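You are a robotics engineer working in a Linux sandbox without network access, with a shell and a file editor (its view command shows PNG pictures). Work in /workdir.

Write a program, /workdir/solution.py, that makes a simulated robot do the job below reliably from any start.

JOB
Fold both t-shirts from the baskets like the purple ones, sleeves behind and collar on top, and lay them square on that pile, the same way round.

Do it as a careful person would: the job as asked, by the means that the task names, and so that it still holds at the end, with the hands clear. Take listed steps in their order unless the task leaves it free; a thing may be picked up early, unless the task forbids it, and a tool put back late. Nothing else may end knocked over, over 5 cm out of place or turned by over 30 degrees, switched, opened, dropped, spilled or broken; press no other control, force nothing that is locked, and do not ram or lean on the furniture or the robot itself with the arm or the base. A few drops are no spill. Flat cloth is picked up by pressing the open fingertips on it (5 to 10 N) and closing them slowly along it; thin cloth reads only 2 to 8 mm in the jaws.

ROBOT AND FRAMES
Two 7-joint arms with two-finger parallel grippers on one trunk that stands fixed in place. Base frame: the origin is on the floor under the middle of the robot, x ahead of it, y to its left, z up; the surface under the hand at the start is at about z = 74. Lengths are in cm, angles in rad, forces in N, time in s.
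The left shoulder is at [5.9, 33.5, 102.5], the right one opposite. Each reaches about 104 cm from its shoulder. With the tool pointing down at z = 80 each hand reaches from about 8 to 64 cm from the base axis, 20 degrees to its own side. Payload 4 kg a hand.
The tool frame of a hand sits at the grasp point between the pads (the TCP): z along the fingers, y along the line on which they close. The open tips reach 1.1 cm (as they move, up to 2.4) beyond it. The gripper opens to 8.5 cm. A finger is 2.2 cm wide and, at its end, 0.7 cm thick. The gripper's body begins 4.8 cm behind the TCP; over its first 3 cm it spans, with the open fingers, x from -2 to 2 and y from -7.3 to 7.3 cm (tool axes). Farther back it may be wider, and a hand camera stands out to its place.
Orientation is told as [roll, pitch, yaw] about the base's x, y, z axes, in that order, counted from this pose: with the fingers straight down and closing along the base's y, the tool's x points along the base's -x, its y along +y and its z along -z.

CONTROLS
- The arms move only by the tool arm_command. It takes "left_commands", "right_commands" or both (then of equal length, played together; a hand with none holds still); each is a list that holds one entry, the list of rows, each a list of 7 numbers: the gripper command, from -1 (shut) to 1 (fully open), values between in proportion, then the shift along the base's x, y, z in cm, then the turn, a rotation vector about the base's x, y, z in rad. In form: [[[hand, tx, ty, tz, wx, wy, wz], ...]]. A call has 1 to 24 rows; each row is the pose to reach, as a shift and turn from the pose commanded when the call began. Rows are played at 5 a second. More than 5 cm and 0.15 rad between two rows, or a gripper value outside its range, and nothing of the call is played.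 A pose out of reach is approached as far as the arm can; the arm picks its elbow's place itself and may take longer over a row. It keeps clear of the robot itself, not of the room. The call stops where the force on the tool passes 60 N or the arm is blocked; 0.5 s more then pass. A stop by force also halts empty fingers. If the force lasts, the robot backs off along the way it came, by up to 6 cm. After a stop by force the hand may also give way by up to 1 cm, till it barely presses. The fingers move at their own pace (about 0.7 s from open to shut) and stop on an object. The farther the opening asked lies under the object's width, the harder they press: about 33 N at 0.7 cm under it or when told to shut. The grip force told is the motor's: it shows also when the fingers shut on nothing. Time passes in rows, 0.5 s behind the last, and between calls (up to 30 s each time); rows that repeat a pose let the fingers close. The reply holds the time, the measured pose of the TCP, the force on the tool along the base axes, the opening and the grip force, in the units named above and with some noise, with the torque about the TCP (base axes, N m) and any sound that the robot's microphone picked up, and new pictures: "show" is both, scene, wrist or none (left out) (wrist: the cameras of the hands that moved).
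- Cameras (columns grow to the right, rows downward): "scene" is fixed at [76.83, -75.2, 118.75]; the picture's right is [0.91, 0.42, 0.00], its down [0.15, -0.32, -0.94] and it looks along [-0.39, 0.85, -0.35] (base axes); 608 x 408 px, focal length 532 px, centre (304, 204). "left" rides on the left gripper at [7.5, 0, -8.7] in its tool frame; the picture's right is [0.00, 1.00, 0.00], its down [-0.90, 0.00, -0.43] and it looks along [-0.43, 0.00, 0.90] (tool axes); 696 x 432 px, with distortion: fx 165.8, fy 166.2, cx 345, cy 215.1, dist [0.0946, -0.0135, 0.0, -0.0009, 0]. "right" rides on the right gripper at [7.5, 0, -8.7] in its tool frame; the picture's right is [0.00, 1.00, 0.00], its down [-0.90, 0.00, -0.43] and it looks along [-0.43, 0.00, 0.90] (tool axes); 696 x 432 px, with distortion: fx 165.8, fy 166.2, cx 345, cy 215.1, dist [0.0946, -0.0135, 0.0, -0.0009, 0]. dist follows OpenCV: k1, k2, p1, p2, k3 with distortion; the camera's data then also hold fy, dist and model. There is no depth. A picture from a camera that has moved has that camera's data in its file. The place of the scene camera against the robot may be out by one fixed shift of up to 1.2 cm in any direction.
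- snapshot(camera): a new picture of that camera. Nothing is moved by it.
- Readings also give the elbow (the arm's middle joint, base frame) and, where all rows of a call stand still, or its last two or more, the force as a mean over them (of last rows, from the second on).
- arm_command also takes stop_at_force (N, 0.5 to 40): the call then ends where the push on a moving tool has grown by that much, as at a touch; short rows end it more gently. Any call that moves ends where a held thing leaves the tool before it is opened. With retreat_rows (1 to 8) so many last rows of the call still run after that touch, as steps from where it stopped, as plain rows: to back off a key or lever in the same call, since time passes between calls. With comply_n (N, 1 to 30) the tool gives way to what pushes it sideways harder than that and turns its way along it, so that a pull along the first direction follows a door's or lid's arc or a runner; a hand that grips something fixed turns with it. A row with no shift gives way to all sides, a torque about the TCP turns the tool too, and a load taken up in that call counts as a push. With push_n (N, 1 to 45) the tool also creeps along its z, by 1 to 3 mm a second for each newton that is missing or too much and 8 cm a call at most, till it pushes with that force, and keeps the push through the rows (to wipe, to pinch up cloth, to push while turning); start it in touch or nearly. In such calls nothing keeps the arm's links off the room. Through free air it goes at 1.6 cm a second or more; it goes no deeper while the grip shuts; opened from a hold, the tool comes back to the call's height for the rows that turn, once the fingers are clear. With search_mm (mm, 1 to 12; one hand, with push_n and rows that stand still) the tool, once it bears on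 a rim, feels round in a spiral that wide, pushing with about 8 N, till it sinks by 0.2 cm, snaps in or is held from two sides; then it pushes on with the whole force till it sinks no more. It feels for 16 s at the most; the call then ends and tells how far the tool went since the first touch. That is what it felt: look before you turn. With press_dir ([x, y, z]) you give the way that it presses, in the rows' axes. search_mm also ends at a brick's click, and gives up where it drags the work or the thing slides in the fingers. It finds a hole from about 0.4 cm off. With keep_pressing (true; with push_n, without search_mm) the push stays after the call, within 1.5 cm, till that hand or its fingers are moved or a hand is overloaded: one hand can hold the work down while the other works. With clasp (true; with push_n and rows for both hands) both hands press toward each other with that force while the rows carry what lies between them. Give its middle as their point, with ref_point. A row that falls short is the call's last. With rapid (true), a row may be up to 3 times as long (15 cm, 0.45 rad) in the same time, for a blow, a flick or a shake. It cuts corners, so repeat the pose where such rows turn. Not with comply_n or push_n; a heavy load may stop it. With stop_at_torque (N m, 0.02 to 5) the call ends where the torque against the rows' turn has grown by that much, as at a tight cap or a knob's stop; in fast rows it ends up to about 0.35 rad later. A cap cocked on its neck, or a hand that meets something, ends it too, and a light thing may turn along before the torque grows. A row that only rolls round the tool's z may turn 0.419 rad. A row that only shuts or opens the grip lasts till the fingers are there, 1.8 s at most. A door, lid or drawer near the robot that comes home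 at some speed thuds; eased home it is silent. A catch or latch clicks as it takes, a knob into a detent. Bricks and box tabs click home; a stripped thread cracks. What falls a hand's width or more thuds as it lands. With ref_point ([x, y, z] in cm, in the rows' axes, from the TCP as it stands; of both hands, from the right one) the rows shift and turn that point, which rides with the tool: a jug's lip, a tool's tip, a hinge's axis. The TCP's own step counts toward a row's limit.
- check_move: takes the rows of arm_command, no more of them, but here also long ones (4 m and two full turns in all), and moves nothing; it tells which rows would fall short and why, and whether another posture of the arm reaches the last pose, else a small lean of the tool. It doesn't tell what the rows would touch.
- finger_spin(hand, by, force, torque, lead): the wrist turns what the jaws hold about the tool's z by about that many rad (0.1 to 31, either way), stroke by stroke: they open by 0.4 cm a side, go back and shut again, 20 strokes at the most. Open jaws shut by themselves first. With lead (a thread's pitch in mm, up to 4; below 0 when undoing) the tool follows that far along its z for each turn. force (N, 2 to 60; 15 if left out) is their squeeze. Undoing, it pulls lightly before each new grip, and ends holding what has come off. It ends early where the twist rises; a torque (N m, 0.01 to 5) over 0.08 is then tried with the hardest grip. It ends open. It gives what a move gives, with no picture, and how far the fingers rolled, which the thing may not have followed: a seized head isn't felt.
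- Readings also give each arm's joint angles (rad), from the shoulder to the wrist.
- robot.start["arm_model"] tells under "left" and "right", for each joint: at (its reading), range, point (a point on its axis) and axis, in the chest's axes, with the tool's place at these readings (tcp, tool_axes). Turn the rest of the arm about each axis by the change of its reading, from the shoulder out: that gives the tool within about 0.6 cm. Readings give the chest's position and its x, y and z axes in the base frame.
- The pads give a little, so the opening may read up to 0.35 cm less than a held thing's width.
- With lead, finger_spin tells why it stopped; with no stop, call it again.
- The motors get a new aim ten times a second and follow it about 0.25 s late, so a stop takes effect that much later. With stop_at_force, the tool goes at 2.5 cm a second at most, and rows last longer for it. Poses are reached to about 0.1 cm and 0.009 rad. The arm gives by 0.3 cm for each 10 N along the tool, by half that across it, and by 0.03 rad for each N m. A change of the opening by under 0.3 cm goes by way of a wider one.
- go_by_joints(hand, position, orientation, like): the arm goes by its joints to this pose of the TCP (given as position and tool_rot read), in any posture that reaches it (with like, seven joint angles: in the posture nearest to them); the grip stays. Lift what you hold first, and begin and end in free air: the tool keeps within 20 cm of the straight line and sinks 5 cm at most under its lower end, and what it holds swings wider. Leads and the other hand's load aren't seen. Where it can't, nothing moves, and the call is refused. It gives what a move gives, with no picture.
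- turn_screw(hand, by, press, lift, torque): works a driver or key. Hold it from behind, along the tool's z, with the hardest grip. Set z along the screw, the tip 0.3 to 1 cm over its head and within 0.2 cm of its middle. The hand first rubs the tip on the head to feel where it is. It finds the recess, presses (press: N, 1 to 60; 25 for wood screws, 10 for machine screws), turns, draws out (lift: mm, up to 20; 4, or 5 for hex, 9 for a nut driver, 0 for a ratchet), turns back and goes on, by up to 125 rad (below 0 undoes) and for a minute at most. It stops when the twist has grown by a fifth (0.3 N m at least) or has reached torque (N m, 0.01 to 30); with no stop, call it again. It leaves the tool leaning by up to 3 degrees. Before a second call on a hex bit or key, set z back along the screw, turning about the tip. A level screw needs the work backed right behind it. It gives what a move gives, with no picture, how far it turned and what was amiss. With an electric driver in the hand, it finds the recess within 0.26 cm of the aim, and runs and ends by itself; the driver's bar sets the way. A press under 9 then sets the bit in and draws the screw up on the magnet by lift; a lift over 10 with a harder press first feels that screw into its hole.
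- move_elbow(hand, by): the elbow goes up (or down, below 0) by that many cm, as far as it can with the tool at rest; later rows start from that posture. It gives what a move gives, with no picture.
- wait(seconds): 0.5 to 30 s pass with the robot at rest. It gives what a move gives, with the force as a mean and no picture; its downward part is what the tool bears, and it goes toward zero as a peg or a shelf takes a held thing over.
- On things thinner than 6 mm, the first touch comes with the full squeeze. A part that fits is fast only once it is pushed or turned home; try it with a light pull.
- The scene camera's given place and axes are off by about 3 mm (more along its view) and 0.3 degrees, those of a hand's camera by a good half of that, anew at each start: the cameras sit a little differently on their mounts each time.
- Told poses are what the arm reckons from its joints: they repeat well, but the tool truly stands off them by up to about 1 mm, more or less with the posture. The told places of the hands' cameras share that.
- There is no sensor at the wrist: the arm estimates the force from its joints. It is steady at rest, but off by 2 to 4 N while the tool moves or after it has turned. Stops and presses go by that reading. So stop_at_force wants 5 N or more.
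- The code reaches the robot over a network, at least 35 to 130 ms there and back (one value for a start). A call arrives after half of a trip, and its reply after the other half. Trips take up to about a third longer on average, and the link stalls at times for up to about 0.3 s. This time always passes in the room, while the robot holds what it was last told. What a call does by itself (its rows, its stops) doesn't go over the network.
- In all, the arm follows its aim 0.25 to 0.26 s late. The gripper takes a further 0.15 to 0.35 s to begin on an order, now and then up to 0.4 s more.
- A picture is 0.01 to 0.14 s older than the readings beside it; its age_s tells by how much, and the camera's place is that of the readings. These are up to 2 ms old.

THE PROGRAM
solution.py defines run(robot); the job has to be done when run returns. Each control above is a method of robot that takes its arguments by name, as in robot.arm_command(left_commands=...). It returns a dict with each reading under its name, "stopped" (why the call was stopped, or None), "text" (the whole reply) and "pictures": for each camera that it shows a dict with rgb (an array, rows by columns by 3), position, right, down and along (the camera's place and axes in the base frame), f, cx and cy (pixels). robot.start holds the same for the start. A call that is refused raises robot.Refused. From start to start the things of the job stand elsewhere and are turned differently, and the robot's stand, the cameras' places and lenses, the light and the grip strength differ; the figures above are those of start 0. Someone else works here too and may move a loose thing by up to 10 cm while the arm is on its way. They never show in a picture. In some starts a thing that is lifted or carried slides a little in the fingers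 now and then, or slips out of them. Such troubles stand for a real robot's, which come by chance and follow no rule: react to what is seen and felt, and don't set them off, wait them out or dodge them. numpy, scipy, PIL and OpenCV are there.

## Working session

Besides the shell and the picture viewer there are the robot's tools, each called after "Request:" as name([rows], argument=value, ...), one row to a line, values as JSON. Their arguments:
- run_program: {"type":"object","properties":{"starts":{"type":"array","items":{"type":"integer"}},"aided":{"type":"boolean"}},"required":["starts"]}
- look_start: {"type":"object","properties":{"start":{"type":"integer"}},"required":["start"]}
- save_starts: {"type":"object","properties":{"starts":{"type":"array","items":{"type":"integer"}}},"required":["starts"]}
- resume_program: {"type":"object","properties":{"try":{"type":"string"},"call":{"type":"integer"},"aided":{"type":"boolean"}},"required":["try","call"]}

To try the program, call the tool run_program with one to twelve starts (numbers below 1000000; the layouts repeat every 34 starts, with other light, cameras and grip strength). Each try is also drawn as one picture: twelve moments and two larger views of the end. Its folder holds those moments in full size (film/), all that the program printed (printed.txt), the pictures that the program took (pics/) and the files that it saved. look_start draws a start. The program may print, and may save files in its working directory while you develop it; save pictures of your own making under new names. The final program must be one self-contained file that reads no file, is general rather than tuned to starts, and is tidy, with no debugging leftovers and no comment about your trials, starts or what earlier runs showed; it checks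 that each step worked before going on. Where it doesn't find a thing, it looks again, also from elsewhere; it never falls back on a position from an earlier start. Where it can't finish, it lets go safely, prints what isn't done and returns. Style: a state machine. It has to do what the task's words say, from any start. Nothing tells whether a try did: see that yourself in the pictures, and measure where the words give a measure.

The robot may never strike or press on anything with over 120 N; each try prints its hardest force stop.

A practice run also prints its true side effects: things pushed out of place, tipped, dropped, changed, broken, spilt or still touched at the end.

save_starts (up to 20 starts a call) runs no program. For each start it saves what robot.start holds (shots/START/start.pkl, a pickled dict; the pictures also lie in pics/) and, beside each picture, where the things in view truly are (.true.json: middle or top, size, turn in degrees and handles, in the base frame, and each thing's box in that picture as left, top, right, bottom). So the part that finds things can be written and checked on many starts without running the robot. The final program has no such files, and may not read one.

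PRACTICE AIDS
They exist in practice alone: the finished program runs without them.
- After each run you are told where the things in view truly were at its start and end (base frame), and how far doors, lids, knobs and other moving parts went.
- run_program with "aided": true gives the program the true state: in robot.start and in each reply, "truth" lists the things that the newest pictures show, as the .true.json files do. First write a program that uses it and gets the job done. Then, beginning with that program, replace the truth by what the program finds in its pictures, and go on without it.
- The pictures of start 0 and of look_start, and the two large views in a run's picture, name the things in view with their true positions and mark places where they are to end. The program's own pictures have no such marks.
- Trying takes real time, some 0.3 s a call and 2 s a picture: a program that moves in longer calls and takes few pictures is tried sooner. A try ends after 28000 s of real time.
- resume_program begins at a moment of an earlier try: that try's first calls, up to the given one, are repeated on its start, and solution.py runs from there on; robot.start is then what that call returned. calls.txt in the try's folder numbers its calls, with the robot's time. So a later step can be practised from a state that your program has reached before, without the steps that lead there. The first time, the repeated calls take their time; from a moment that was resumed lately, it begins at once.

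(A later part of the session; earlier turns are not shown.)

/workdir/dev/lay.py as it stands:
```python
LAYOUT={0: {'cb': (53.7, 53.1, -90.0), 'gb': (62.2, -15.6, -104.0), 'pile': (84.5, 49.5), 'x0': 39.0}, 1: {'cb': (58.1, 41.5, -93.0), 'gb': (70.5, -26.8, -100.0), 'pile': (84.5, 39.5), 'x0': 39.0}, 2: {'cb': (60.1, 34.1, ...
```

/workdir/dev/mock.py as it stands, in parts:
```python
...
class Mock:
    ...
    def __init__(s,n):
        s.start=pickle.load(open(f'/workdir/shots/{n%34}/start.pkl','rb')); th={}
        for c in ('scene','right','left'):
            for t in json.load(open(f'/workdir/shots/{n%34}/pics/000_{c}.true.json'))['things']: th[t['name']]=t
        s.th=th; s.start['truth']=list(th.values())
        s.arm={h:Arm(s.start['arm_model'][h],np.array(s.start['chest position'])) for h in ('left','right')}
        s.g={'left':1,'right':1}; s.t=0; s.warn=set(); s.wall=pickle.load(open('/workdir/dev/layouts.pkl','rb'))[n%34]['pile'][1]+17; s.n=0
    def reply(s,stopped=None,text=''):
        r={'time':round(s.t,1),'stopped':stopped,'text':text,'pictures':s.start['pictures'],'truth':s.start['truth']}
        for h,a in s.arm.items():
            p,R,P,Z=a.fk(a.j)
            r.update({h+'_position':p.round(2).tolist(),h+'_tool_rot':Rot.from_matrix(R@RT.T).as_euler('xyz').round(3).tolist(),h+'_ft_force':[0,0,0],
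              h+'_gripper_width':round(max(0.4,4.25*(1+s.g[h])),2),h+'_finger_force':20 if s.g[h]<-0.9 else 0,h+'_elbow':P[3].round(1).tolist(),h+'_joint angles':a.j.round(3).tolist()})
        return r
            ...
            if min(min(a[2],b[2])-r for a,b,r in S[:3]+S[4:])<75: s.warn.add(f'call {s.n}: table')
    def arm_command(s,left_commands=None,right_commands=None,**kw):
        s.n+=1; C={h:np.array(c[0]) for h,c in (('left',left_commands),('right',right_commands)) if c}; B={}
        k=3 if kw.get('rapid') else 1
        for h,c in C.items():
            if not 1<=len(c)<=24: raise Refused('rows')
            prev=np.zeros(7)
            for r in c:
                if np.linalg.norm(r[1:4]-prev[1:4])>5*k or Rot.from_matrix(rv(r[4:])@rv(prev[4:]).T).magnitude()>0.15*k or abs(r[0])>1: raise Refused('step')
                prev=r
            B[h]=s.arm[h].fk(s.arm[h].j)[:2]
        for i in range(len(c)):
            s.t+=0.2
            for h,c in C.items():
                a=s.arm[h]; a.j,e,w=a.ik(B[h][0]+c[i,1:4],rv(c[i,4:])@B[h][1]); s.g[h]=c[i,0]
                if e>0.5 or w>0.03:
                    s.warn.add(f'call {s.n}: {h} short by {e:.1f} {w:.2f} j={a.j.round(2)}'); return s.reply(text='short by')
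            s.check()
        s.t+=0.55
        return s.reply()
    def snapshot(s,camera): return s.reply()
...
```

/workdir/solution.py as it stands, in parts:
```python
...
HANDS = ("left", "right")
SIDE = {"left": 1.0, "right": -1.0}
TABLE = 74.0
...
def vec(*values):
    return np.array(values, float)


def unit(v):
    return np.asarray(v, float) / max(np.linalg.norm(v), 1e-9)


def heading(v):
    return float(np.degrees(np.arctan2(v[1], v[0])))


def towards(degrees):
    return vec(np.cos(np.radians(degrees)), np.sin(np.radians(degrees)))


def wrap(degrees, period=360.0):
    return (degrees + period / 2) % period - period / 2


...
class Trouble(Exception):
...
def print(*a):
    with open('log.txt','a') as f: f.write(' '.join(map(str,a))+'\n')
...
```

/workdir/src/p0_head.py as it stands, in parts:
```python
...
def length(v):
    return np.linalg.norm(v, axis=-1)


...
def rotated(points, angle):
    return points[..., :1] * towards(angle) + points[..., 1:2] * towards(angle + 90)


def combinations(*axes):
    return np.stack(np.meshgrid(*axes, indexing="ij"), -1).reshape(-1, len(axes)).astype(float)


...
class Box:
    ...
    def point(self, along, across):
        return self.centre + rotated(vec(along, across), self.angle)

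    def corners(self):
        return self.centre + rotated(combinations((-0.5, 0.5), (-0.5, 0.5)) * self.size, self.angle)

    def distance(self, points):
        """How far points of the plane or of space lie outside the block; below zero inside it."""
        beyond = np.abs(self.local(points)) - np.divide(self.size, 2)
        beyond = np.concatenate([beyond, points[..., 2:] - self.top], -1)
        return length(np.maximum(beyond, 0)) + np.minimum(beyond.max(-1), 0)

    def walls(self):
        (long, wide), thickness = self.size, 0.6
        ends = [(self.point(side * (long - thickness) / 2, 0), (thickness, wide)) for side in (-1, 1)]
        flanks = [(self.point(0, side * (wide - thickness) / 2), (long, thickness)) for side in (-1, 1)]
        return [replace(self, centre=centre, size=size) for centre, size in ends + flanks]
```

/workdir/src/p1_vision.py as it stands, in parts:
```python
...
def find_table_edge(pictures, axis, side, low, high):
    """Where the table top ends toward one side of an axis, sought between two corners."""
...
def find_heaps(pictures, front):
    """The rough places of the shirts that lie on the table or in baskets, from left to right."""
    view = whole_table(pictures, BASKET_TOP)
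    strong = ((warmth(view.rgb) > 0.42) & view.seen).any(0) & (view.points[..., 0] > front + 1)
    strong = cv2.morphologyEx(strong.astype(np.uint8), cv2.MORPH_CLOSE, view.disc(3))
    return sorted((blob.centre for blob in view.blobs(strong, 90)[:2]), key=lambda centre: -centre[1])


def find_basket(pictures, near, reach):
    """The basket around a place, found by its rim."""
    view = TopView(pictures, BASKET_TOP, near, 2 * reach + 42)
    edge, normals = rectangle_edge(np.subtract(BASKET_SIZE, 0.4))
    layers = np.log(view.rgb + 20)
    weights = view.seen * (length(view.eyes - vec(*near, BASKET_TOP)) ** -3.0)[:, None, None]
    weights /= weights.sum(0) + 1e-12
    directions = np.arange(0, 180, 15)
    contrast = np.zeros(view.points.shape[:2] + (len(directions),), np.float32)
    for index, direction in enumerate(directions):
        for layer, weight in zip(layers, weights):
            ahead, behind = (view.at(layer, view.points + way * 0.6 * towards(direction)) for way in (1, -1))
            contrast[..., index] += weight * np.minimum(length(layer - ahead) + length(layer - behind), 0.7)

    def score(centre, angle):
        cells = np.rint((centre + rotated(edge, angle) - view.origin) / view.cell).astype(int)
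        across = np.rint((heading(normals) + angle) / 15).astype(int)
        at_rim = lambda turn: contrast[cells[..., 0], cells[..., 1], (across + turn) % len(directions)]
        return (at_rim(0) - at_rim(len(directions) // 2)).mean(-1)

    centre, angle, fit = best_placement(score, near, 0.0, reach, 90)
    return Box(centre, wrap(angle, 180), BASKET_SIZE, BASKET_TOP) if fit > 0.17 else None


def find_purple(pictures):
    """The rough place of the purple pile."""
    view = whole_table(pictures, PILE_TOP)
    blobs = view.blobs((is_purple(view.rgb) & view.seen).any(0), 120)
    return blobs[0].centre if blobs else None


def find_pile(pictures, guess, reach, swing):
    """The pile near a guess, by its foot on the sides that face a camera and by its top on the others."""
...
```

View /workdir/view/a.jpg

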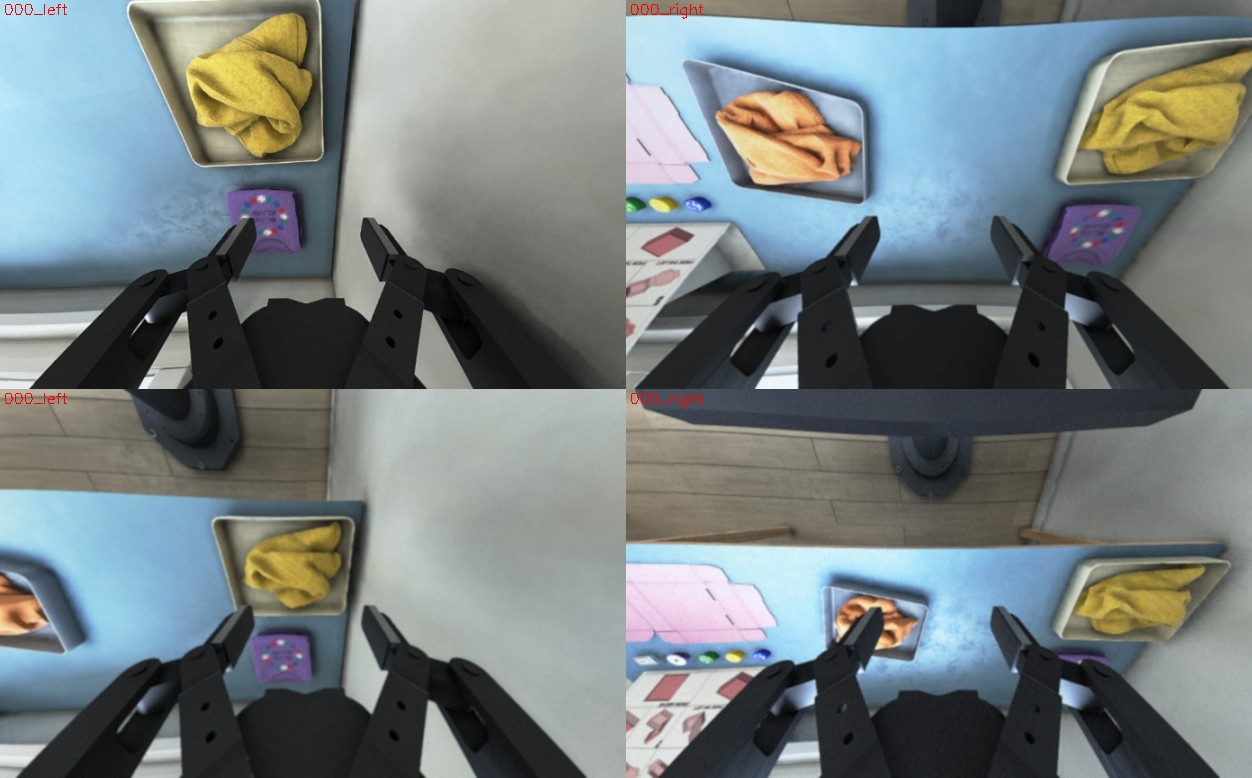

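```bash
cd /workdir/src
cat > p2_arms.py <<'E'

# ---------------------------------------------------------------- hand poses
# A pose is a row of seven numbers: the place of the shut fingertips (3), the way and angle by which the
# fingers point away from straight down (2), the yaw, and the opening. At yaw 0 the camera is on the
# side away from the robot and the jaws close along y.

PLACE, TILT, YAW, WIDTH = slice(0, 3), slice(3, 5), 5, 6
OPEN, TIP_BEYOND_TCP, PAD_HALF_WIDTH = 8.5, 2.4, 1.1
UPPER_ARM, FOREARM, WRIST_TO_TIP = 42.1, 31.4, 33.4
DOWN, TOLD_ZERO = np.diag([1.0, -1.0, -1.0]), np.diag([-1.0, 1.0, -1.0])

# Balls that fill a hand: toward the camera, sideways, share of the opening added to that, behind the tip, radius.
FINGER_BALLS = np.array([(0, 0.3, 0.5, 0.9, 0.8), (0, 0.6, 0.5, 3.0, 1.1), (1.1, 0.8, 0.5, 4.8, 0.9),
                         (-1.1, 0.8, 0.5, 4.8, 0.9), (0, 2.5, 0.5, 5.2, 0.8), (0, 4.0, 0.35, 7.0, 0.8),
                         (0, 5.4, 0.12, 8.8, 0.9)])
BODY_BALLS = np.array([(0, 0, 0, 13.0, 3.8), (0, 0, 0, 19.0, 4.2), (0, 0, 0, 26.0, 4.7),
                       (0, 0, 0, WRIST_TO_TIP, 4.9), (7.5, 0, 0, 11.8, 2.4)])
HAND_BALLS = np.vstack([FINGER_BALLS, FINGER_BALLS * (1, -1, -1, 1, 1), BODY_BALLS])
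BALL_RADII = np.concatenate([HAND_BALLS[:, 4], np.full(7, 4.9)])
BULKY = np.r_[6, 13:len(BALL_RADII)]


def pose(xy, z, yaw=0.0, width=0.0, tilt=(0.0, 0.0)):
    return vec(xy[0], xy[1], z, tilt[0], tilt[1], yaw, width)


def changed(q, shift=(0.0, 0.0), rise=0.0, z=None, width=None, turn=0.0):
    q = q + vec(*shift, rise, 0, 0, turn, 0)
    q[..., TILT] = rotated(q[..., TILT], turn)
    q[..., 2] = q[..., 2] if z is None else z
    q[..., WIDTH] = q[..., WIDTH] if width is None else width
    return q


def swing(tilt):
    return Rotation.from_rotvec(np.stack([tilt[..., 1], -tilt[..., 0], 0 * tilt[..., 0]], -1), degrees=True)


def tool_axes(q):
    spin = Rotation.from_rotvec(q[..., YAW, None] * vec(0, 0, 1), degrees=True)
    return (swing(q[..., TILT]) * spin).as_matrix() @ DOWN


def oriented(q, axes):
    """The pose with these tool axes, its yaw kept within half a turn of what it was."""
    along = axes[:, 2]
    tilt = unit(along[:2]) * np.degrees(np.arctan2(length(along[:2]), -along[2]))
    yaw = heading(swing(tilt).inv().apply(axes[:, 0]))
    return pose(q, q[2], q[YAW] + wrap(yaw - q[YAW]), q[WIDTH], tilt)


def pitched(q, way, angle):
    """The pose swung about a level axis so that the fingers point further toward a direction."""
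    return oriented(q, swing(way * angle).as_matrix() @ tool_axes(q))


def variations(q, tilts, turns, costs):
    poses = np.tile(q, (len(tilts), 1))
    poses[:, TILT] += tilts
    poses[:, YAW] += turns
    return poses, costs


def free_options(q):
    """Ways to have the fingertips at a place in the air, and how far each strays from the wished pose."""
    angle, way, turn = combinations(np.r_[0:30:3, 30:110:5], np.arange(0, 360, 15), (0, -25, 25, -50, 50)).T
    return variations(q, angle[:, None] * towards(way), turn, angle + 1.2 * np.abs(turn))


def pinch_options(xy, z, yaw, width, lean=0.0, twist_cost=0.8):
    """Ways to stand on a place with the jaws level; lean is the wished tilt toward yaw."""
    twist, flip, extra, askew = combinations(np.arange(-90, 91, 10), (0, 180, -180), np.arange(-63, 64, 3), (0, -6, 6)).T
    tilts = extra[:, None] * towards(yaw + twist) + askew[:, None] * towards(yaw + twist + 90)
    costs = np.abs(extra - lean) + twist_cost * np.abs(twist) + 2.5 * np.abs(askew) + 12.0 * (flip != 0)
    poses, costs = variations(pose(xy, z, yaw, width), tilts, twist + flip, costs)
    poses[:, 2] += PAD_HALF_WIDTH * np.sin(np.radians(length(tilts)))
    return poses, costs


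class Arms:
    """Chooses poses that are within reach and clear of things, and moves the hands through them."""

    def __init__(self, robot):
        self.robot, start = robot, robot.start
        self.obstacles, self.shoulder, self.at = [], {}, {}
        for hand in HANDS:
            self.shoulder[hand] = vec(*start["arm_model"][hand]["point"][1]) + start["chest position"]
            roll = np.degrees(start[hand + "_joint angles"][6])
            yaw = self.bearing(hand, vec(*start[hand + "_position"])) - SIDE[hand] * roll
            self.at[hand] = pose((0, 0), 0, yaw, OPEN)
        self.read(start)

    def bearing(self, hand, point):
        return heading(point[..., :2] - self.shoulder[hand][:2])

    def read(self, reply):
        self.reply = reply
        for hand in HANDS:
            axes = Rotation.from_euler("xyz", reply[hand + "_tool_rot"]).as_matrix() @ TOLD_ZERO
            self.at[hand] = oriented(self.at[hand], axes)
            self.at[hand][PLACE] = reply[hand + "_position"] + TIP_BEYOND_TCP * axes[:, 2]

    def posture(self, hand, poses):
        """For each pose: the centres of the balls that fill the arm, elbow up, and how far it overstrains it."""
        axes, shoulder = tool_axes(poses), self.shoulder[hand]
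        ahead, aside, share, behind = HAND_BALLS[:, :4].T
        local = np.stack(np.broadcast_arrays(ahead, aside + share * poses[:, WIDTH, None], -behind), -1)
        balls = poses[:, None, PLACE] + local @ axes.transpose(0, 2, 1)
        wrist = poses[:, PLACE] - WRIST_TO_TIP * axes[..., 2] - shoulder
        span, out = length(wrist), length(wrist[:, :2])
        cosine = (span ** 2 + UPPER_ARM ** 2 - FOREARM ** 2) / (2 * span * UPPER_ARM)
        slope = np.arctan2(wrist[:, 2], out) + np.arccos(np.clip(cosine, -1, 1))
        elbow = UPPER_ARM * np.column_stack([np.cos(slope)[:, None] * unit(wrist[:, :2]), np.sin(slope)])
        links = [elbow * part for part in (0.4, 0.6, 0.8, 1.0)] + [elbow + (wrist - elbow) * part for part in (0.25, 0.5, 0.75)]
        bend = np.arccos(np.clip((unit(wrist - elbow) * axes[..., 2]).sum(-1), -1, 1))
        roll = np.abs(poses[:, YAW] - self.bearing(hand, poses))
        excess = [span - 72.0, 0.02 * (span - 66.0), 32.0 - span, 14.0 - out, 30 * (bend - 1.85), 0.2 * (roll - 150)]
        return np.concatenate([balls, shoulder + np.stack(links, 1)], 1), np.maximum(excess, 0).sum(0)

    def hindrance(self, hand, poses):
        balls, strain = self.posture(hand, poses)
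        clearance = (balls[..., 2] - BALL_RADII - TABLE + 0.9).clip(max=1.0)
        for box in self.obstacles:
            near = box.distance(balls[0, 0, :2]) < 45
            clearance = np.minimum(clearance, box.distance(balls) - BALL_RADII) if near else clearance
        return balls, 50 * strain + (10 * (1.0 - clearance) + 30 * np.maximum(-clearance, 0)).sum(-1)

    @staticmethod
    def crowding(balls, others):
        gaps = length(balls[:, BULKY, None] - others[BULKY]) - BALL_RADII[BULKY, None] - BALL_RADII[BULKY]
        least = gaps.min((1, 2))
        return 6 * np.maximum(6.0 - least, 0) + 40 * np.maximum(3.0 - least, 0)

    def choose(self, options, others=None):
        """The best of each hand's (poses, costs), and what they cost together."""
        balls, costs, picked = {}, {}, {}
        for hand in HANDS:
            poses, wish = options.get(hand, ((others or self.at)[hand][None], 0.0))
            balls[hand], hindrance = self.hindrance(hand, poses)
            costs[hand] = wish + hindrance * (hand in options)
            picked[hand] = costs[hand].argmin()
        for share in (0.3, 1.0, 1.0):
            for hand in options:
                worthy = np.argsort(costs[hand])[:1200]
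                crowding = self.crowding(balls[hand][worthy], balls[OTHER[hand]][picked[OTHER[hand]]])
                picked[hand] = worthy[(costs[hand][worthy] + share * crowding).argmin()]
        total = sum(costs[hand][picked[hand]] for hand in HANDS)
        total += self.crowding(balls["left"][[picked["left"]]], balls["right"][picked["right"]])[0]
        return {hand: options[hand][0][picked[hand]] for hand in options}, total

    def eased(self, wishes):
        """Poses in the air, tilted and turned from the wished ones only as far as reach and room demand."""
        poses, cost = self.choose({hand: (q[None], 0.0) for hand, q in wishes.items()})
        return poses if cost < 3 else self.choose({hand: free_options(q) for hand, q in wishes.items()})[0]

    def row(self, hand, q):
        (old, new), axes = (self.at[hand], q), tool_axes(np.array([self.at[hand], q]))
        shift = new[PLACE] - old[PLACE] - TIP_BEYOND_TCP * (axes[1, :, 2] - axes[0, :, 2])
        turn = Rotation.from_matrix(axes[1] @ axes[0].T).as_rotvec()
        return [float(value) for value in (np.clip(2 * q[WIDTH] / OPEN - 1, -1, 1), *shift, *turn)]

    def commands(self, stations):
        return {hand + "_commands": [[self.row(hand, station[hand]) for station in stations]] for hand in stations[0]}

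    def rows_along(self, path, step, least):
        """The stations of a path cut into rows; each comes with the number of stations passed by then."""
        rows, here = [], self.at
        for index, there in enumerate(path):
            count = least
            for hand in there:
                turns = Rotation.from_matrix(tool_axes(np.linspace(here[hand], there[hand], 7)))
                turn = 6 * (turns[1:] * turns[:-1].inv()).magnitude().max()
                count = max(count, int(np.ceil(max(length(there[hand][PLACE] - here[hand][PLACE]) / step, turn / 0.14))))
            for k in range(1, count + 1):
                rows.append(({hand: here[hand] + (q - here[hand]) * k / count for hand, q in there.items()}, index + (k == count)))
            here = there
        return rows

    def move(self, path, step=4.4, least_rows=1, **options):
        """Moves through a list of stations, each a pose for the same hand or hands."""
        while path:
            stations, passed = zip(*self.rows_along(path, step, least_rows)[:24])
            reply = self.robot.arm_command(**self.commands(stations), show="none", **options)
            self.at.update({hand: q.copy() for hand, q in stations[-1].items()})
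            self.read(reply)
            if reply["stopped"]:
                raise Trouble(reply["stopped"])
            miss = max(length(self.at[hand][PLACE] - q[PLACE]) for hand, q in stations[-1].items())
            if miss > (6.0 if "push_n" in options else 1.5):
                raise Trouble("a hand fell short of its pose")
            path = path[passed[-1]:]

    def lifted(self, poses, height):
        return self.eased({hand: changed(q, z=max(q[2], height)) for hand, q in poses.items()})

    def way_to(self, goals, height):
        """A path from where the hands are to their goals, by way of a safe height."""
        starts = {hand: self.at[hand] for hand in goals}
        path = [self.lifted(starts, height)] if min(q[2] for q in starts.values()) < height - 1 else []
        if min(q[2] for q in goals.values()) < height - 1:
            path.append(self.lifted(goals, height))
        return path + [goals]

    def pictures(self, hands=HANDS):
        return [self.robot.snapshot(camera=hand)["pictures"][hand] for hand in hands]

E
cat > p3_job.py <<'E'

# ---------------------------------------------------------------- the job

class Job:
    def __init__(self, robot):
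        self.robot, self.arms = robot, Arms(robot)
        self.front = self.wall = self.pile = self.pile_home = None
        self.baskets = {}

    # ------------------------------------------------------------ looking

    def note_obstacles(self):
        wall = Box(vec(60, self.wall + 50), 0.0, (300, 100), 300.0)
        self.arms.obstacles = [wall, self.pile] + [part for basket in self.baskets.values() for part in basket.walls()]

    def look_from(self, places):
        wishes = {hand: pose(xy, 106, 0, OPEN, (22, 0)) for hand, xy in places.items()}
        self.arms.move(self.arms.way_to(self.arms.eased(wishes), self.safe_height()))
        return self.arms.pictures(places)

    def safe_height(self):
        return (self.pile.top if self.pile else PILE_TOP) + 7

    def survey(self):
        """Finds the table, the wall, the pile and both baskets."""
        arms = self.arms
        first = [self.robot.start["pictures"][hand] for hand in HANDS]
        front = find_table_edge(first, 0, -1, (0, -80), (70, 110)) or arms.at["left"][0] - 10
        left, right = (arms.at[hand][1] - 8 for hand in HANDS)
        for ahead, apart in ((14, 0), (24, 0), (2, 0), (14, 15)):
            x = max(front + ahead, 36)
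            pictures = self.look_from({"left": (x, left), "right": (x, min(right, left - 30) - apart)})
            if self.read_table(pictures):
                self.note_obstacles()
                return self.make_room
        raise Trouble("the pile and the two baskets were not all found")

    def read_table(self, pictures):
        self.front, purple = find_table_edge(pictures, 0, -1, (0, -80), (70, 110)), find_purple(pictures)
        if self.front is None or purple is None:
            return False
        self.pile = self.pile_home = find_pile(pictures, Box(purple, 0.0, PILE_SIZE, PILE_TOP), 8, 45)
        self.wall = find_table_edge(pictures, 1, 1, (self.front + 3, purple[1] + 7), (self.front + TABLE_DEPTH, purple[1] + 45))
        baskets = [find_basket(pictures, heap, 8) for heap in find_heaps(pictures, self.front)]
        self.baskets = {hand: basket for hand, basket in zip(HANDS, baskets) if basket}
        return self.pile is not None and self.wall is not None and len(self.baskets) == 2

    def see_basket(self, side):
        for ahead, aside in ((-8, -4), (-16, -14), (2, -14)):
            known = self.baskets[side]
            place = vec(max(known.centre[0] + ahead, 36), known.centre[1] + SIDE[side] * aside)
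            found = find_basket(self.look_from({side: place}), known.centre, 12)
            if found:
                self.baskets[side] = found
                self.note_obstacles()
                return found
        raise Trouble("a basket was not found")

    def watching(self, hand, y):
        """A pose from which a hand's camera sees the pile, from beside the other hand's work."""
        shoulder = self.arms.shoulder[hand][:2]
        offset = vec(self.pile.centre[0] - 26, min(y, self.wall - 14)) - shoulder
        xy = shoulder + unit(offset) * np.clip(length(offset), 32, 80)
        sight = self.pile.centre - xy
        return pose(xy, 104, heading(sight), OPEN, unit(sight) * (heading(vec(104 - TABLE, length(sight))) - 12))

    def see_pile(self, pictures, reach, swing):
        found = find_pile(pictures, self.pile, reach, swing)
        if found is None:
            raise Trouble("the pile was not found")
        self.pile = found
        self.note_obstacles()

    # ------------------------------------------------------------ making room

    def slide_basket(self, goal):
        """Takes the right-hand basket by its inner wall and slides it to a place."""
        arms, hand = self.arms, "right"
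        for _ in range(3):
            basket = self.baskets[hand]
            turn = wrap(goal.angle - basket.angle, 180)
            if length(goal.centre - basket.centre) < 1.5 and abs(turn) < 6:
                return
            grip, end = (box.point(0, BASKET_SIZE[1] / 2 - 0.2) for box in (basket, goal))
            arms.obstacles = [box for box in arms.obstacles if basket.distance(box.centre) > 0]
            poses, costs = pinch_options(grip, BASKET_TOP - 2.4, basket.angle, 3.6, twist_cost=1000)
            costs = costs + arms.hindrance(hand, changed(poses, end - grip, turn=turn))[1]
            q = arms.choose({hand: (poses, costs)})[0][hand]
            arms.move(arms.way_to({hand: q}, self.safe_height()))
            arms.move([{hand: changed(q, width=0)}])
            q = changed(q, end - grip, turn=turn, width=0)
            arms.move([{hand: q}], step=2.5)
            arms.move([{hand: changed(q, width=3.6)}])
            self.baskets[hand] = goal
            self.see_basket(hand)
        raise Trouble("the basket would not go to its place")

    def make_room(self):
        basket = self.basket_home = self.baskets["right"]
        edge = self.baskets["left"].corners()[:, 1].min()
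        aside = min(basket.centre[1], edge - 48 - BASKET_SIZE[1] / 2)
        self.middle = edge - 24
        self.slide_basket(replace(basket, centre=vec(self.front + 15, aside), angle=0.0))

    # ------------------------------------------------------------ sliding the pile

    def pusher_options(self, hand, box, along, side, gap):
        """Ways to set the shut fingers against the lowest shirt of the pile, on one of its long sides."""
        xy = box.point(along, side * (PILE_SIZE[1] / 2 + PAD_HALF_WIDTH + gap))
        ahead, inward, twist = combinations(np.arange(0, 67, 3), np.arange(0, 31, 3), np.arange(-120, 121, 15)).T
        tilts = rotated(np.column_stack([ahead, -side * inward]), box.angle)
        change = length(tilts - self.arms.at[hand][TILT]) + np.abs(box.angle + twist - self.arms.at[hand][YAW])
        costs = 0.3 * ahead + np.abs(inward - 15) + 0.2 * np.abs(twist - 80 * side) + 0.1 * change
        return variations(pose(xy, TABLE + 1.3, box.angle), tilts, twist, costs)

    def slide_pile(self, goal):
        """Pushes the pile sideways to a place in short strokes, steering by where the push is set."""
        arms, stance = self.arms, None
        for _ in range(16):
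            pile = self.pile
            ahead, aside = pile.local(goal.centre)
            if abs(aside) < 0.8 or (stance and aside * stance[1] > 0):
                break
            side, stroke = -np.sign(aside), min(abs(aside), 8.0)
            ahead = np.clip(ahead * stroke / min(abs(aside), 20), -0.3 * stroke, 0.3 * stroke)
            turn = np.clip(goal.angle - pile.angle, -stroke, stroke)
            along = np.clip(-side * (130 * np.radians(turn) + side * PILE_SIZE[1] / 2 * ahead) / stroke, -4, 4)
            then = replace(pile, centre=pile.point(ahead, -side * stroke), angle=pile.angle + turn)
            plans = {}
            for hand in HANDS:
                watcher = OTHER[hand]
                plans[hand] = []
                for box, gap in ((pile, 1.2), (then, 0.0)):
                    self.pile = box
                    self.note_obstacles()
                    view = self.watching(watcher, box.centre[1] + 10 * side - 40 * SIDE[hand])
                    plans[hand].append(arms.choose({hand: self.pusher_options(hand, box, along, side, gap), watcher: free_options(view)}))
            hand = min(HANDS, key=lambda hand: sum(cost for _, cost in plans[hand]) + 150 * (hand == "right"))
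            start, end = (station for station, _ in plans[hand])
            if stance == (hand, side):
                path = [{**start, hand: changed(arms.at[hand], side * towards(pile.angle + 90))}, start]
            else:
                self.leave_pile(stance)
                path = arms.way_to({**start, hand: changed(start[hand], 3 * side * towards(pile.angle + 90))}, self.safe_height())
                arms.move(path)
                path = [start]
            stance = hand, side
            arms.move(path + [end], step=2.0)
            self.see_pile(arms.pictures([OTHER[hand]]), 4, 15)
        self.leave_pile(stance)

    def leave_pile(self, stance):
        if stance:
            hand, side = stance
            clear = {hand: changed(self.arms.at[hand], 1.5 * side * towards(self.pile.angle + 90))}
            self.arms.move([clear, self.arms.lifted(clear, self.safe_height())])

E
cat > ../dev/hook.py <<'E'

import os, time, traceback, pickle
START=int(os.getcwd().split('start')[-1].split('_')[0]) if 'start' in os.getcwd() else -1
MOCK='mock' in os.getcwd()
T0=time.time()
def log(*a):
    with open('log.txt','a') as f: f.write(' '.join(map(str,a))+'\n')
class Spy:
    def __init__(s,r):
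        s.r=r; s.start=r.start; s.Refused=r.Refused; s.truth={}; s.n=0; s.last=r.start; s.keep(r.start); s.rec=[]
    def keep(s,rep):
        if 'left_position' in rep: s.last=rep
        for t in rep.get('truth',[]) or []:
            nm=t['name']
            if 'purple' in nm: nm='pile%d'%(t['centre'][2]>76)
            s.truth[nm]=t
        return rep
    def __getattr__(s,k):
        f=getattr(s.r,k)
        def g(*a,**kw):
            s.n+=1; rep=s.keep(f(*a,**kw))
            s.rec.append((s.n,k,kw,{x:y for x,y in rep.items() if x!='pictures'}))
            if rep.get('stopped') or 'short' in rep.get('text',''): log('   !!',s.n,k,rep.get('stopped'),[l[:250] for l in rep['text'].split('\n') if 'short' in l])
            return rep
        return g
    def log(s,tag):
        r=s.last; o=f"[{tag}] #{s.n} t={r.get('time')} real={time.time()-T0:.0f}"
        for h in HANDS: o+=f" | {np.round(r[h+'_position'],1).tolist()} F{r[h+'_ft_force']} w{r[h+'_gripper_width']}"
        log(o)
        pickle.dump(s.rec,open('rec.pkl','wb'))
E
cat > ../dev/e8.py <<'E'

def run(robot):
    r=Spy(robot); job=Job(r); a=job.arms
    see=job.see_pile
    def see2(pics,reach,swing):
        exp=job.pile; both=a.pictures()
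        if not MOCK: see(pics,reach,swing)
        log('   pile',r.n,'exp',exp.centre.round(1),round(exp.angle,1),'est',job.pile.centre.round(1),round(job.pile.angle,1),'true',[(t['centre'],t['yaw']+90,t['tilt']) for n,t in sorted(r.truth.items()) if 'pile' in n],[a.at[h].round(0).astype(int).tolist() for h in HANDS],[r.last[h+'_ft_force'] for h in HANDS])
    job.see_pile=see2
    if MOCK:
        L=LAYOUT[START%34]; job.front=L['x0']; job.wall=L['pile'][1]+19.5; job.pile=job.pile_home=Box(vec(*L['pile']),0.,PILE_SIZE,PILE_TOP)
        job.baskets={h:Box(vec(*L[k][:2]),L[k][2]+90,BASKET_SIZE,BASKET_TOP) for h,k in zip(HANDS,('cb','gb'))}
        job.read_table=lambda p:True
        globals()['find_basket']=lambda p,n,re:job.baskets['right']
    try:
        job.survey(); r.log('survey'); log(job.front,job.wall,job.pile,job.baskets)
        if not MOCK:
            for q in (changed(a.at['right'],(0,5)),changed(a.at['right'],(70,0)),changed(a.at['left'],(0,0))):
                rep=r.check_move(**a.commands([{'right':q}])); log({k:v for k,v in rep.items() if k!='pictures'})
        try:
            job.make_room()
        except Trouble as e: log('TROUBLE',e); a.move([{'right':changed(a.at['right'],width=3.6)}])
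        r.log('room'); log(job.baskets['right'],r.truth.get('grey basket'))
        home=job.pile; far=home.point(11,-7.5)-a.shoulder['right'][:2]
        shift=max(far[1]-np.sqrt(max(103**2-far[0]**2,400)),10); log('shift',shift)
        job.slide_pile(replace(home,centre=home.centre-vec(0,shift))); r.log('fetched')
        if START%2: job.pile=replace(job.pile,top=PILE_TOP+0.01)
        job.slide_pile(home); r.log('returned')
        job.slide_basket(job.basket_home); r.log('restored'); log(job.baskets['right'],r.truth.get('grey basket'))
        job.look_from({'left':home.centre+(-28,-8)}); log([(t['centre'],t['yaw']+90,t['tilt']) for n,t in sorted(r.truth.items()) if 'pile' in n]); r.log('end')
    except Exception: log(traceback.format_exc()[-900:]); r.log('exc')
E
cd ../dev; python - <<'E'
exec(open('lay.py').read())
for n,x0 in ((8,44),(18,49),(30,19)): LAYOUT[n]['x0']=float(x0); LAYOUT[n]['pile']=(x0+45.5,LAYOUT[n]['pile'][1])
LAYOUT[7]['pile']=(64.5,69.5)
open('lay.py','w').write('LAYOUT='+repr(LAYOUT)+'\n')
E
cat > mk.sh <<'E'
#!/bin/bash
cd /workdir/dev; cat ../src/p?_*.py hook.py lay.py "$@" > /workdir/solution.py
E
./mk.sh e8.py; time python mock.py 8 18 30 9; cat /tmp/mock_start8/log.txt | cut -c1-330
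```

```text
8 t 16 calls 7 ['call 7: left short by 2.3 0.04 j=[-0.71  1.7  -0.63  0.03 -0.27  0.84  0.6 ]', 'call 7: wall']
18 t 67 calls 30 ['call 7: wall', 'call 8: wall']
30 t 17 calls 7 ['call 7: left short by 8.6 0.20 j=[-1.03  1.61  0.43  0.03 -0.93  1.39  0.45]']
9 t 45 calls 20 ['call 7: wall']
[survey] #3 t=5.2 real=0 | [57.1, 38.9, 108.2] F[0, 0, 0] w8.5 | [57.1, -0.7, 108.2] F[0, 0, 0] w8.5
44.0 84.0 Box(centre=array([89.5, 64.5]), angle=0.0, size=(22.9, 18.9), top=78.2) {'left': Box(centre=array([60.3, 64.1]), angle=0, size=(23.5, 28.0), top=78.0), 'right': Box(centre=array([71.6, -5.2]), angle=-2, size=(23.5, 28.0), top=78.0)}
[room] #9 t=13.3 real=0 | [57.1, 38.9, 108.2] F[0, 0, 0] w8.5 | [50.1, -7.9, 108.2] F[0, 0, 0] w8.5
Box(centre=array([ 59. , -11.9]), angle=0.0, size=(23.5, 28.0), top=78.0) None
shift 48.35719451835511
   !! 10 arm_command None ['short by']
Traceback (most recent call last):
  File "/workdir/solution.py", line 702, in run
    job.slide_pile(replace(home,centre=home.centre-vec(0,shift))); r.log('fetched')
    ~~~~~~~~~~~~~~^^^^^^^^^^^^^^^^^^^^^^^^^^^^^^^^^^^^^^^^^^^^^^^
  File "/workdir/solution.py", line 633, in slide_pile
    arms.move(path)
    ~~~~~~~~~^^^^^^
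  File "/workdir/solution.py", line 472, in move
    raise Trouble("a hand fell short of its pose")
<run_path>.Trouble: a hand fell short of its pose

[exc] #10 t=16.5 real=1 | [87.2, 77.6, 75.2] F[0, 0, 0] w0.4 | [56.8, 26.6, 105.7] F[0, 0, 0] w8.5
real	0m15.153s
user	0m14.684s
sys	0m0.603s
```

```bash
cd /workdir/dev; cat > t1.py <<'E'
import runpy,sys,os,numpy as np
from mock import Mock
os.makedirs('/tmp/mock_start0',exist_ok=True); os.chdir('/tmp/mock_start0')
G=runpy.run_path('/workdir/solution.py'); globals().update(G)
np.set_printoptions(precision=1,suppress=True,linewidth=200)
for n in map(int,sys.argv[1:]):
    job=Job(Mock(n)); a=job.arms
    L=LAYOUT[n]; job.front=L['x0']; job.wall=L['pile'][1]+19.5; job.pile=Box(vec(*L['pile']),0.,PILE_SIZE,PILE_TOP)
    job.baskets={h:Box(vec(*L[k][:2]),L[k][2]+90,BASKET_SIZE,BASKET_TOP) for h,k in zip(HANDS,('cb',))}
    job.note_obstacles(); a.at['left']=pose((50,30),106,0,OPEN,(22,0))
    for gap in (1.2,0):
        P,C=job.pusher_options('left',job.pile,0,1,gap); B,H=a.hindrance('left',P); k=(C+H).argmin()
        print(n,P[k],C[k],H[k],a.posture('left',P[[k]])[1],length(B[k,17]-a.shoulder['left']))
        for b in a.obstacles[:2]: print('   ',b.distance(B[k])-BALL_RADII)
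E
python t1.py 8 30 18 9 7; wc -l ../src/*
```

```text
8 [89.5 76.2 75.3 57.  -3.  30.   0. ] 45.612833614050054 21.08452663926176 [0.1] 71.55591482057677
    [ 7.2  7.   6.7  7.9  8.9 10.1 11.1  6.7  6.   5.4  6.5  4.6  3.2  1.9  3.4  2.7  1.9  1.4  0.9 35.1 29.9 24.7 19.4 14.9 10.4  5.9]
    [ 1.3  0.8  1.6  0.4  0.3  1.9  3.5  1.8  1.8  2.9  1.7  3.9  5.2  6.4  1.3  5.  11.  17.9  8.7 60.3 53.9 48.1 42.9 36.5 30.2 23.9]
8 [89.5 75.  75.3 57.  -6.  30.   0. ] 42.65105618091293 88.56833161750536 [0.1] 71.76901162259308
    [ 8.3  8.1  7.7  8.9  9.8 10.9 11.8  7.8  7.1  6.4  7.5  5.6  4.2  2.8  4.   3.1  2.   1.1  1.5 35.1 29.8 24.6 19.3 14.8 10.2  5.7]
    [ 0.1 -0.2  0.8 -0.6  0.3  2.1  3.6  0.6  0.8  1.9  0.7  2.9  4.3  5.5  0.9  4.8 10.9 17.9  8.2 60.2 53.8 47.9 42.6 36.3 30.  23.7]
30 [64.5 91.2 75.3 33.  -3.  30.   0. ] 36.040175425099136 11.6241689958592 [0.1] 71.82332516059783
    [ 7.2  7.   6.7  7.9  8.8 10.  11.   6.6  6.   5.4  6.5  4.5  3.2  1.8  3.3  2.6  1.8  1.2  0.9 46.9 40.1 33.2 26.4 20.1 13.8  7.5]
    [ 1.3  0.8  2.1  0.7  1.5  3.4  5.3  1.8  1.9  3.1  1.8  3.9  5.5  7.   4.7  9.2 14.7 21.4  9.9 47.2 42.1 38.1 35.5 31.5 27.7 24.2]
30 [64.5 90.  75.3 36.  -6.  30.   0. ] 34.323154621172776 55.81026534903095 [0.1] 71.37929392767926
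    [ 8.3  8.1  7.7  8.8  9.8 10.8 11.8  7.8  7.   6.3  7.5  5.5  4.1  2.6  3.9  2.9  1.7  0.8  1.5 46.7 39.8 32.9 26.  19.7 13.4  7.1]
    [ 0.1 -0.2  1.4 -0.1  1.4  3.4  5.3  0.6  0.8  2.2  0.8  2.9  4.5  6.   4.1  8.5 14.1 20.8  9.4 47.4 42.5 38.6 36.1 31.9 27.8 24. ]
18 [94.5 61.2 75.3 45.  -3.  30.   0. ] 40.81948270094864 13.826429518233505 [0.1] 71.16715388130451
    [ 7.2  7.   6.7  7.9  8.8 10.  11.1  6.7  6.   5.4  6.5  4.6  3.2  1.8  3.3  2.7  1.8  1.3  0.9 23.7 20.3 16.9 13.5 10.4  7.4  4.3]
    [ 1.3  0.8  1.9  0.4  1.   2.8  4.5  1.8  1.9  3.   1.7  3.9  5.3  6.5  3.1  7.  12.6 19.4  9.5 62.6 56.3 50.5 45.2 38.3 31.6 25.1]
18 [94.5 60.  75.3 45.  -6.  30.   0. ] 37.87697286480094 74.0675805648744 [0.1] 71.35698817688335
    [ 8.3  8.1  7.7  8.9  9.8 10.9 11.8  7.8  7.1  6.3  7.5  5.6  4.1  2.7  3.9  3.   1.8  0.9  1.5 23.7 20.2 16.7 13.3 10.2  7.1  4. ]
    [ 0.1 -0.2  1.2 -0.5  1.   3.   4.7  0.6  0.8  2.   0.7  2.9  4.3  5.6  2.8  6.8 12.5 19.3  9.  62.5 56.2 50.3 44.9 38.1 31.4 25. ]
9 [84.5 41.2 75.3 21.  -3.  30.   0. ] 31.616227766016838 3.6447136979568553 [0.] 67.41804938981855
    [ 7.2  7.   6.7  7.9  8.8 10.  11.   6.6  6.   5.4  6.5  4.5  3.2  1.8  3.3  2.6  1.7  1.1  0.9  8.4  7.3  6.2  5.2  4.2  3.2  2.1]
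    [ 1.3  0.8  2.3  1.   1.7  3.7  5.6  1.8  1.9  3.3  2.   4.1  5.9  7.6  5.9 11.  16.9 23.6  9.8 55.5 51.1 47.6 45.3 38.8 32.8 27.6]
9 [84.5 40.  75.3 15.  -6.  30.   0. ] 27.421954445729288 42.27955657902911 [0.1] 70.85006740672095
    [ 8.3  8.1  7.7  8.8  9.7 10.8 11.8  7.8  7.   6.3  7.4  5.5  4.   2.5  3.8  2.8  1.6  0.6  1.5  8.3  7.2  6.   4.9  3.8  2.8  1.7]
    [ 0.1 -0.2  1.6  0.8  1.8  3.9  5.8  0.6  0.8  2.4  1.3  3.3  5.2  7.   6.1 11.5 17.7 24.6  9.1 54.1 48.8 44.3 40.9 35.2 30.4 26.7]
7 [64.5 81.2 75.3 21.  -3.  30.   0. ] 31.616227766016838 4.2371711518437065 [0.] 68.0105068437054
    [ 7.2  7.   6.7  7.9  8.8 10.  11.   6.6  6.   5.4  6.5  4.5  3.2  1.8  3.3  2.6  1.7  1.1  0.9 39.2 33.6 27.9 22.2 17.  11.7  6.4]
    [ 1.3  0.8  2.3  1.   1.7  3.7  5.6  1.8  1.9  3.3  2.   4.1  5.9  7.6  5.9 11.  16.9 23.6  9.8 45.1 42.1 40.4 40.3 35.5 30.9 26.8]
7 [64.5 80.  75.3 15.  -6.  30.   0. ] 27.421954445729288 42.205993205726806 [0.1] 70.77650403341835
    [ 8.3  8.1  7.7  8.8  9.7 10.8 11.8  7.8  7.   6.3  7.4  5.5  4.   2.5  3.8  2.8  1.6  0.6  1.5 39.2 33.5 27.8 22.1 16.8 11.4  6. ]
    [ 0.1 -0.2  1.6  0.8  1.8  3.9  5.8  0.6  0.8  2.4  1.3  3.3  5.2  7.   6.1 11.5 17.7 24.6  9.1 43.7 39.9 37.4 36.5 32.5 29.1 26.3]
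   90 ../src/p0_head.py
  192 ../src/p1_vision.py
  206 ../src/p2_arms.py
  157 ../src/p3_job.py
  645 total
```

```bash
cd /workdir/src; python - <<'E'
s=open('p3_job.py').read()
s=s.replace('''                path = arms.way_to({**start, hand: changed(start[hand], 3 * side * towards(pile.angle + 90))}, self.safe_height())
                arms.move(path)
                path = [start]
''','''                arms.move(arms.way_to(start, self.safe_height()))
                path = []
''')
s=s.replace('''path = [{**start, hand: changed(arms.at[hand], side * towards(pile.angle + 90))}, start]''','''path = [start]''')
s=s.replace('''                for box, gap in ((pile, 1.2), (then, 0.0)):''','''                for box, gap in ((pile, 0.7 if stance == (hand, side) else 1.5), (then, 0.0)):''')
s=s.replace('''            hand = min(HANDS, key=lambda hand: sum''','''            self.pile = pile
            self.note_obstacles()
            hand = min(HANDS, key=lambda hand: sum''')
s=s.replace('''            self.see_pile(arms.pictures([OTHER[hand]]), 4, 15)''','''            self.pile = then
            self.see_pile(arms.pictures([OTHER[hand]]), 4, 15)''')
open('p3_job.py','w').write(s)
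s=open('p2_arms.py').read()
a=s.index('    def way_to'); b=s.index('    def pictures')
s=s[:a]+'''    def through(self, start, wishes):
        """A path in the air from a station through wished ones, eased at every 14 cm or 40 degrees."""
        path = [start]
        for wish in wishes:
            here, there = path[-1], self.eased(wish)
            legs = max(np.ceil(max(length((q - here[hand])[PLACE]) / 14, length((q - here[hand])[3:6]) / 40)) for hand, q in there.items())
            path += [self.eased({hand: here[hand] + (q - here[hand]) * k / legs for hand, q in there.items()}) for k in range(1, int(legs))]
            path.append(there)
        return path[1:]

    def way_to(self, goals, height):
        """A path from where the hands are to their goals, by way of a safe height."""
        lifted = lambda poses: {hand: changed(poses[hand], z=max(poses[hand][2], height)) for hand in goals}
        low = lambda poses: min(poses[hand][2] for hand in goals) < height - 1
        return self.through(self.at, [lifted(self.at)] * int(low(self.at)) + [lifted(goals)]) + [goals] * int(low(goals))

'''+s[b:]
s=s.replace("excess = [span - 72.0,","excess = [span - 71.6,")
open('p2_arms.py','w').write(s)
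E
cd ../dev; ./mk.sh e8.py; time python mock.py 8 18 30 9 27 7; cat /tmp/mock_start8/log.txt | cut -c1-330
```

```text
8 t 62 calls 30 []
18 t 67 calls 31 []
30 t 52 calls 25 []
9 t 47 calls 22 []
27 t 52 calls 24 []
7 t 47 calls 23 ['call 10: wall', 'call 8: wall', 'call 9: wall']
[survey] #4 t=6.1 real=0 | [57.1, 39.0, 108.2] F[0, 0, 0] w8.5 | [57.1, -0.7, 108.2] F[0, 0, 0] w8.5
44.0 84.0 Box(centre=array([89.5, 64.5]), angle=0.0, size=(22.9, 18.9), top=78.2) {'left': Box(centre=array([60.3, 64.1]), angle=0, size=(23.5, 28.0), top=78.0), 'right': Box(centre=array([71.6, -5.2]), angle=-2, size=(23.5, 28.0), top=78.0)}
[room] #10 t=14.4 real=0 | [57.1, 39.0, 108.2] F[0, 0, 0] w8.5 | [50.1, -7.9, 108.2] F[0, 0, 0] w8.5
Box(centre=array([ 59. , -11.9]), angle=0.0, size=(23.5, 28.0), top=78.0) None
shift 48.35719451835511
   pile 15 exp [89.5 56.5] 0.0 est [89.5 56.5] 0.0 true [] [[89, 67, 75, 54, -18, 75, 0], [62, 25, 104, 28, 32, 49, 8]] [[0, 0, 0], [0, 0, 0]]
   pile 19 exp [89.5 48.5] 0.0 est [89.5 48.5] 0.0 true [] [[89, 59, 75, 48, -24, 75, 0], [63, 18, 104, 27, 31, 49, 8]] [[0, 0, 0], [0, 0, 0]]
   pile 23 exp [89.5 40.5] 0.0 est [89.5 40.5] 0.0 true [] [[89, 51, 75, 36, -21, 75, 0], [63, 10, 104, 27, 31, 49, 8]] [[0, 0, 0], [0, 0, 0]]
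   pile 27 exp [89.5 32.5] 0.0 est [89.5 32.5] 0.0 true [] [[90, 43, 75, 33, -21, 75, 0], [64, 3, 104, 27, 31, 49, 8]] [[0, 0, 0], [0, 0, 0]]
   pile 31 exp [89.5 24.5] 0.0 est [89.5 24.5] 0.0 true [] [[89, 35, 75, 33, -21, 75, 0], [63, -6, 104, 27, 31, 49, 8]] [[0, 0, 0], [0, 0, 0]]
   pile 35 exp [89.5 16.5] 0.0 est [89.5 16.5] 0.0 true [] [[89, 27, 75, 33, -21, 75, 0], [63, -14, 104, 27, 31, 49, 8]] [[0, 0, 0], [0, 0, 0]]
[fetched] #36 t=31.2 real=4 | [88.2, 29.4, 87.1] F[0, 0, 0] w0.4 | [62.5, -14.7, 105.8] F[0, 0, 0] w8.5
   pile 42 exp [89.5 24.5] 0.0 est [89.5 24.5] 0.0 true [] [[89, 14, 75, 36, 21, -75, 0], [63, -25, 104, 23, 44, 63, 8]] [[0, 0, 0], [0, 0, 0]]
   pile 46 exp [89.5 32.5] 0.0 est [89.5 32.5] 0.0 true [] [[89, 22, 75, 33, 21, -75, 0], [64, -17, 104, 23, 44, 63, 8]] [[0, 0, 0], [0, 0, 0]]
   pile 50 exp [89.5 40.5] 0.0 est [89.5 40.5] 0.0 true [] [[89, 30, 75, 33, 21, -75, 0], [63, -10, 104, 23, 44, 62, 8]] [[0, 0, 0], [0, 0, 0]]
   pile 54 exp [89.5 48.5] 0.0 est [89.5 48.5] 0.0 true [] [[89, 38, 75, 33, 21, -75, 0], [63, -1, 104, 23, 44, 63, 8]] [[0, 0, 0], [0, 0, 0]]
   pile 58 exp [89.5 56.5] 0.0 est [89.5 56.5] 0.0 true [] [[90, 46, 75, 33, 21, -75, 0], [63, 7, 104, 23, 44, 63, 8]] [[0, 0, 0], [0, 0, 0]]
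   pile 62 exp [89.5 64.5] 0.0 est [89.5 64.5] 0.0 true [] [[89, 54, 75, 33, 21, -75, 0], [63, 14, 104, 23, 44, 62, 8]] [[0, 0, 0], [0, 0, 0]]
[returned] #63 t=49.8 real=8 | [88.2, 51.6, 87.1] F[0, 0, 0] w0.4 | [62.6, 12.9, 105.6] F[0, 0, 0] w8.5
[restored] #69 t=58.6 real=9 | [88.2, 51.6, 87.1] F[0, 0, 0] w0.4 | [62.7, -1.2, 108.2] F[0, 0, 0] w8.5
Box(centre=array([71.6, -5.2]), angle=-2, size=(23.5, 28.0), top=78.0) None
[]
[end] #71 t=61.5 real=9 | [60.6, 56.5, 108.2] F[0, 0, 0] w8.5 | [62.7, -1.2, 108.2] F[0, 0, 0] w8.5
real	0m38.211s
user	0m37.132s
sys	0m1.246s
```

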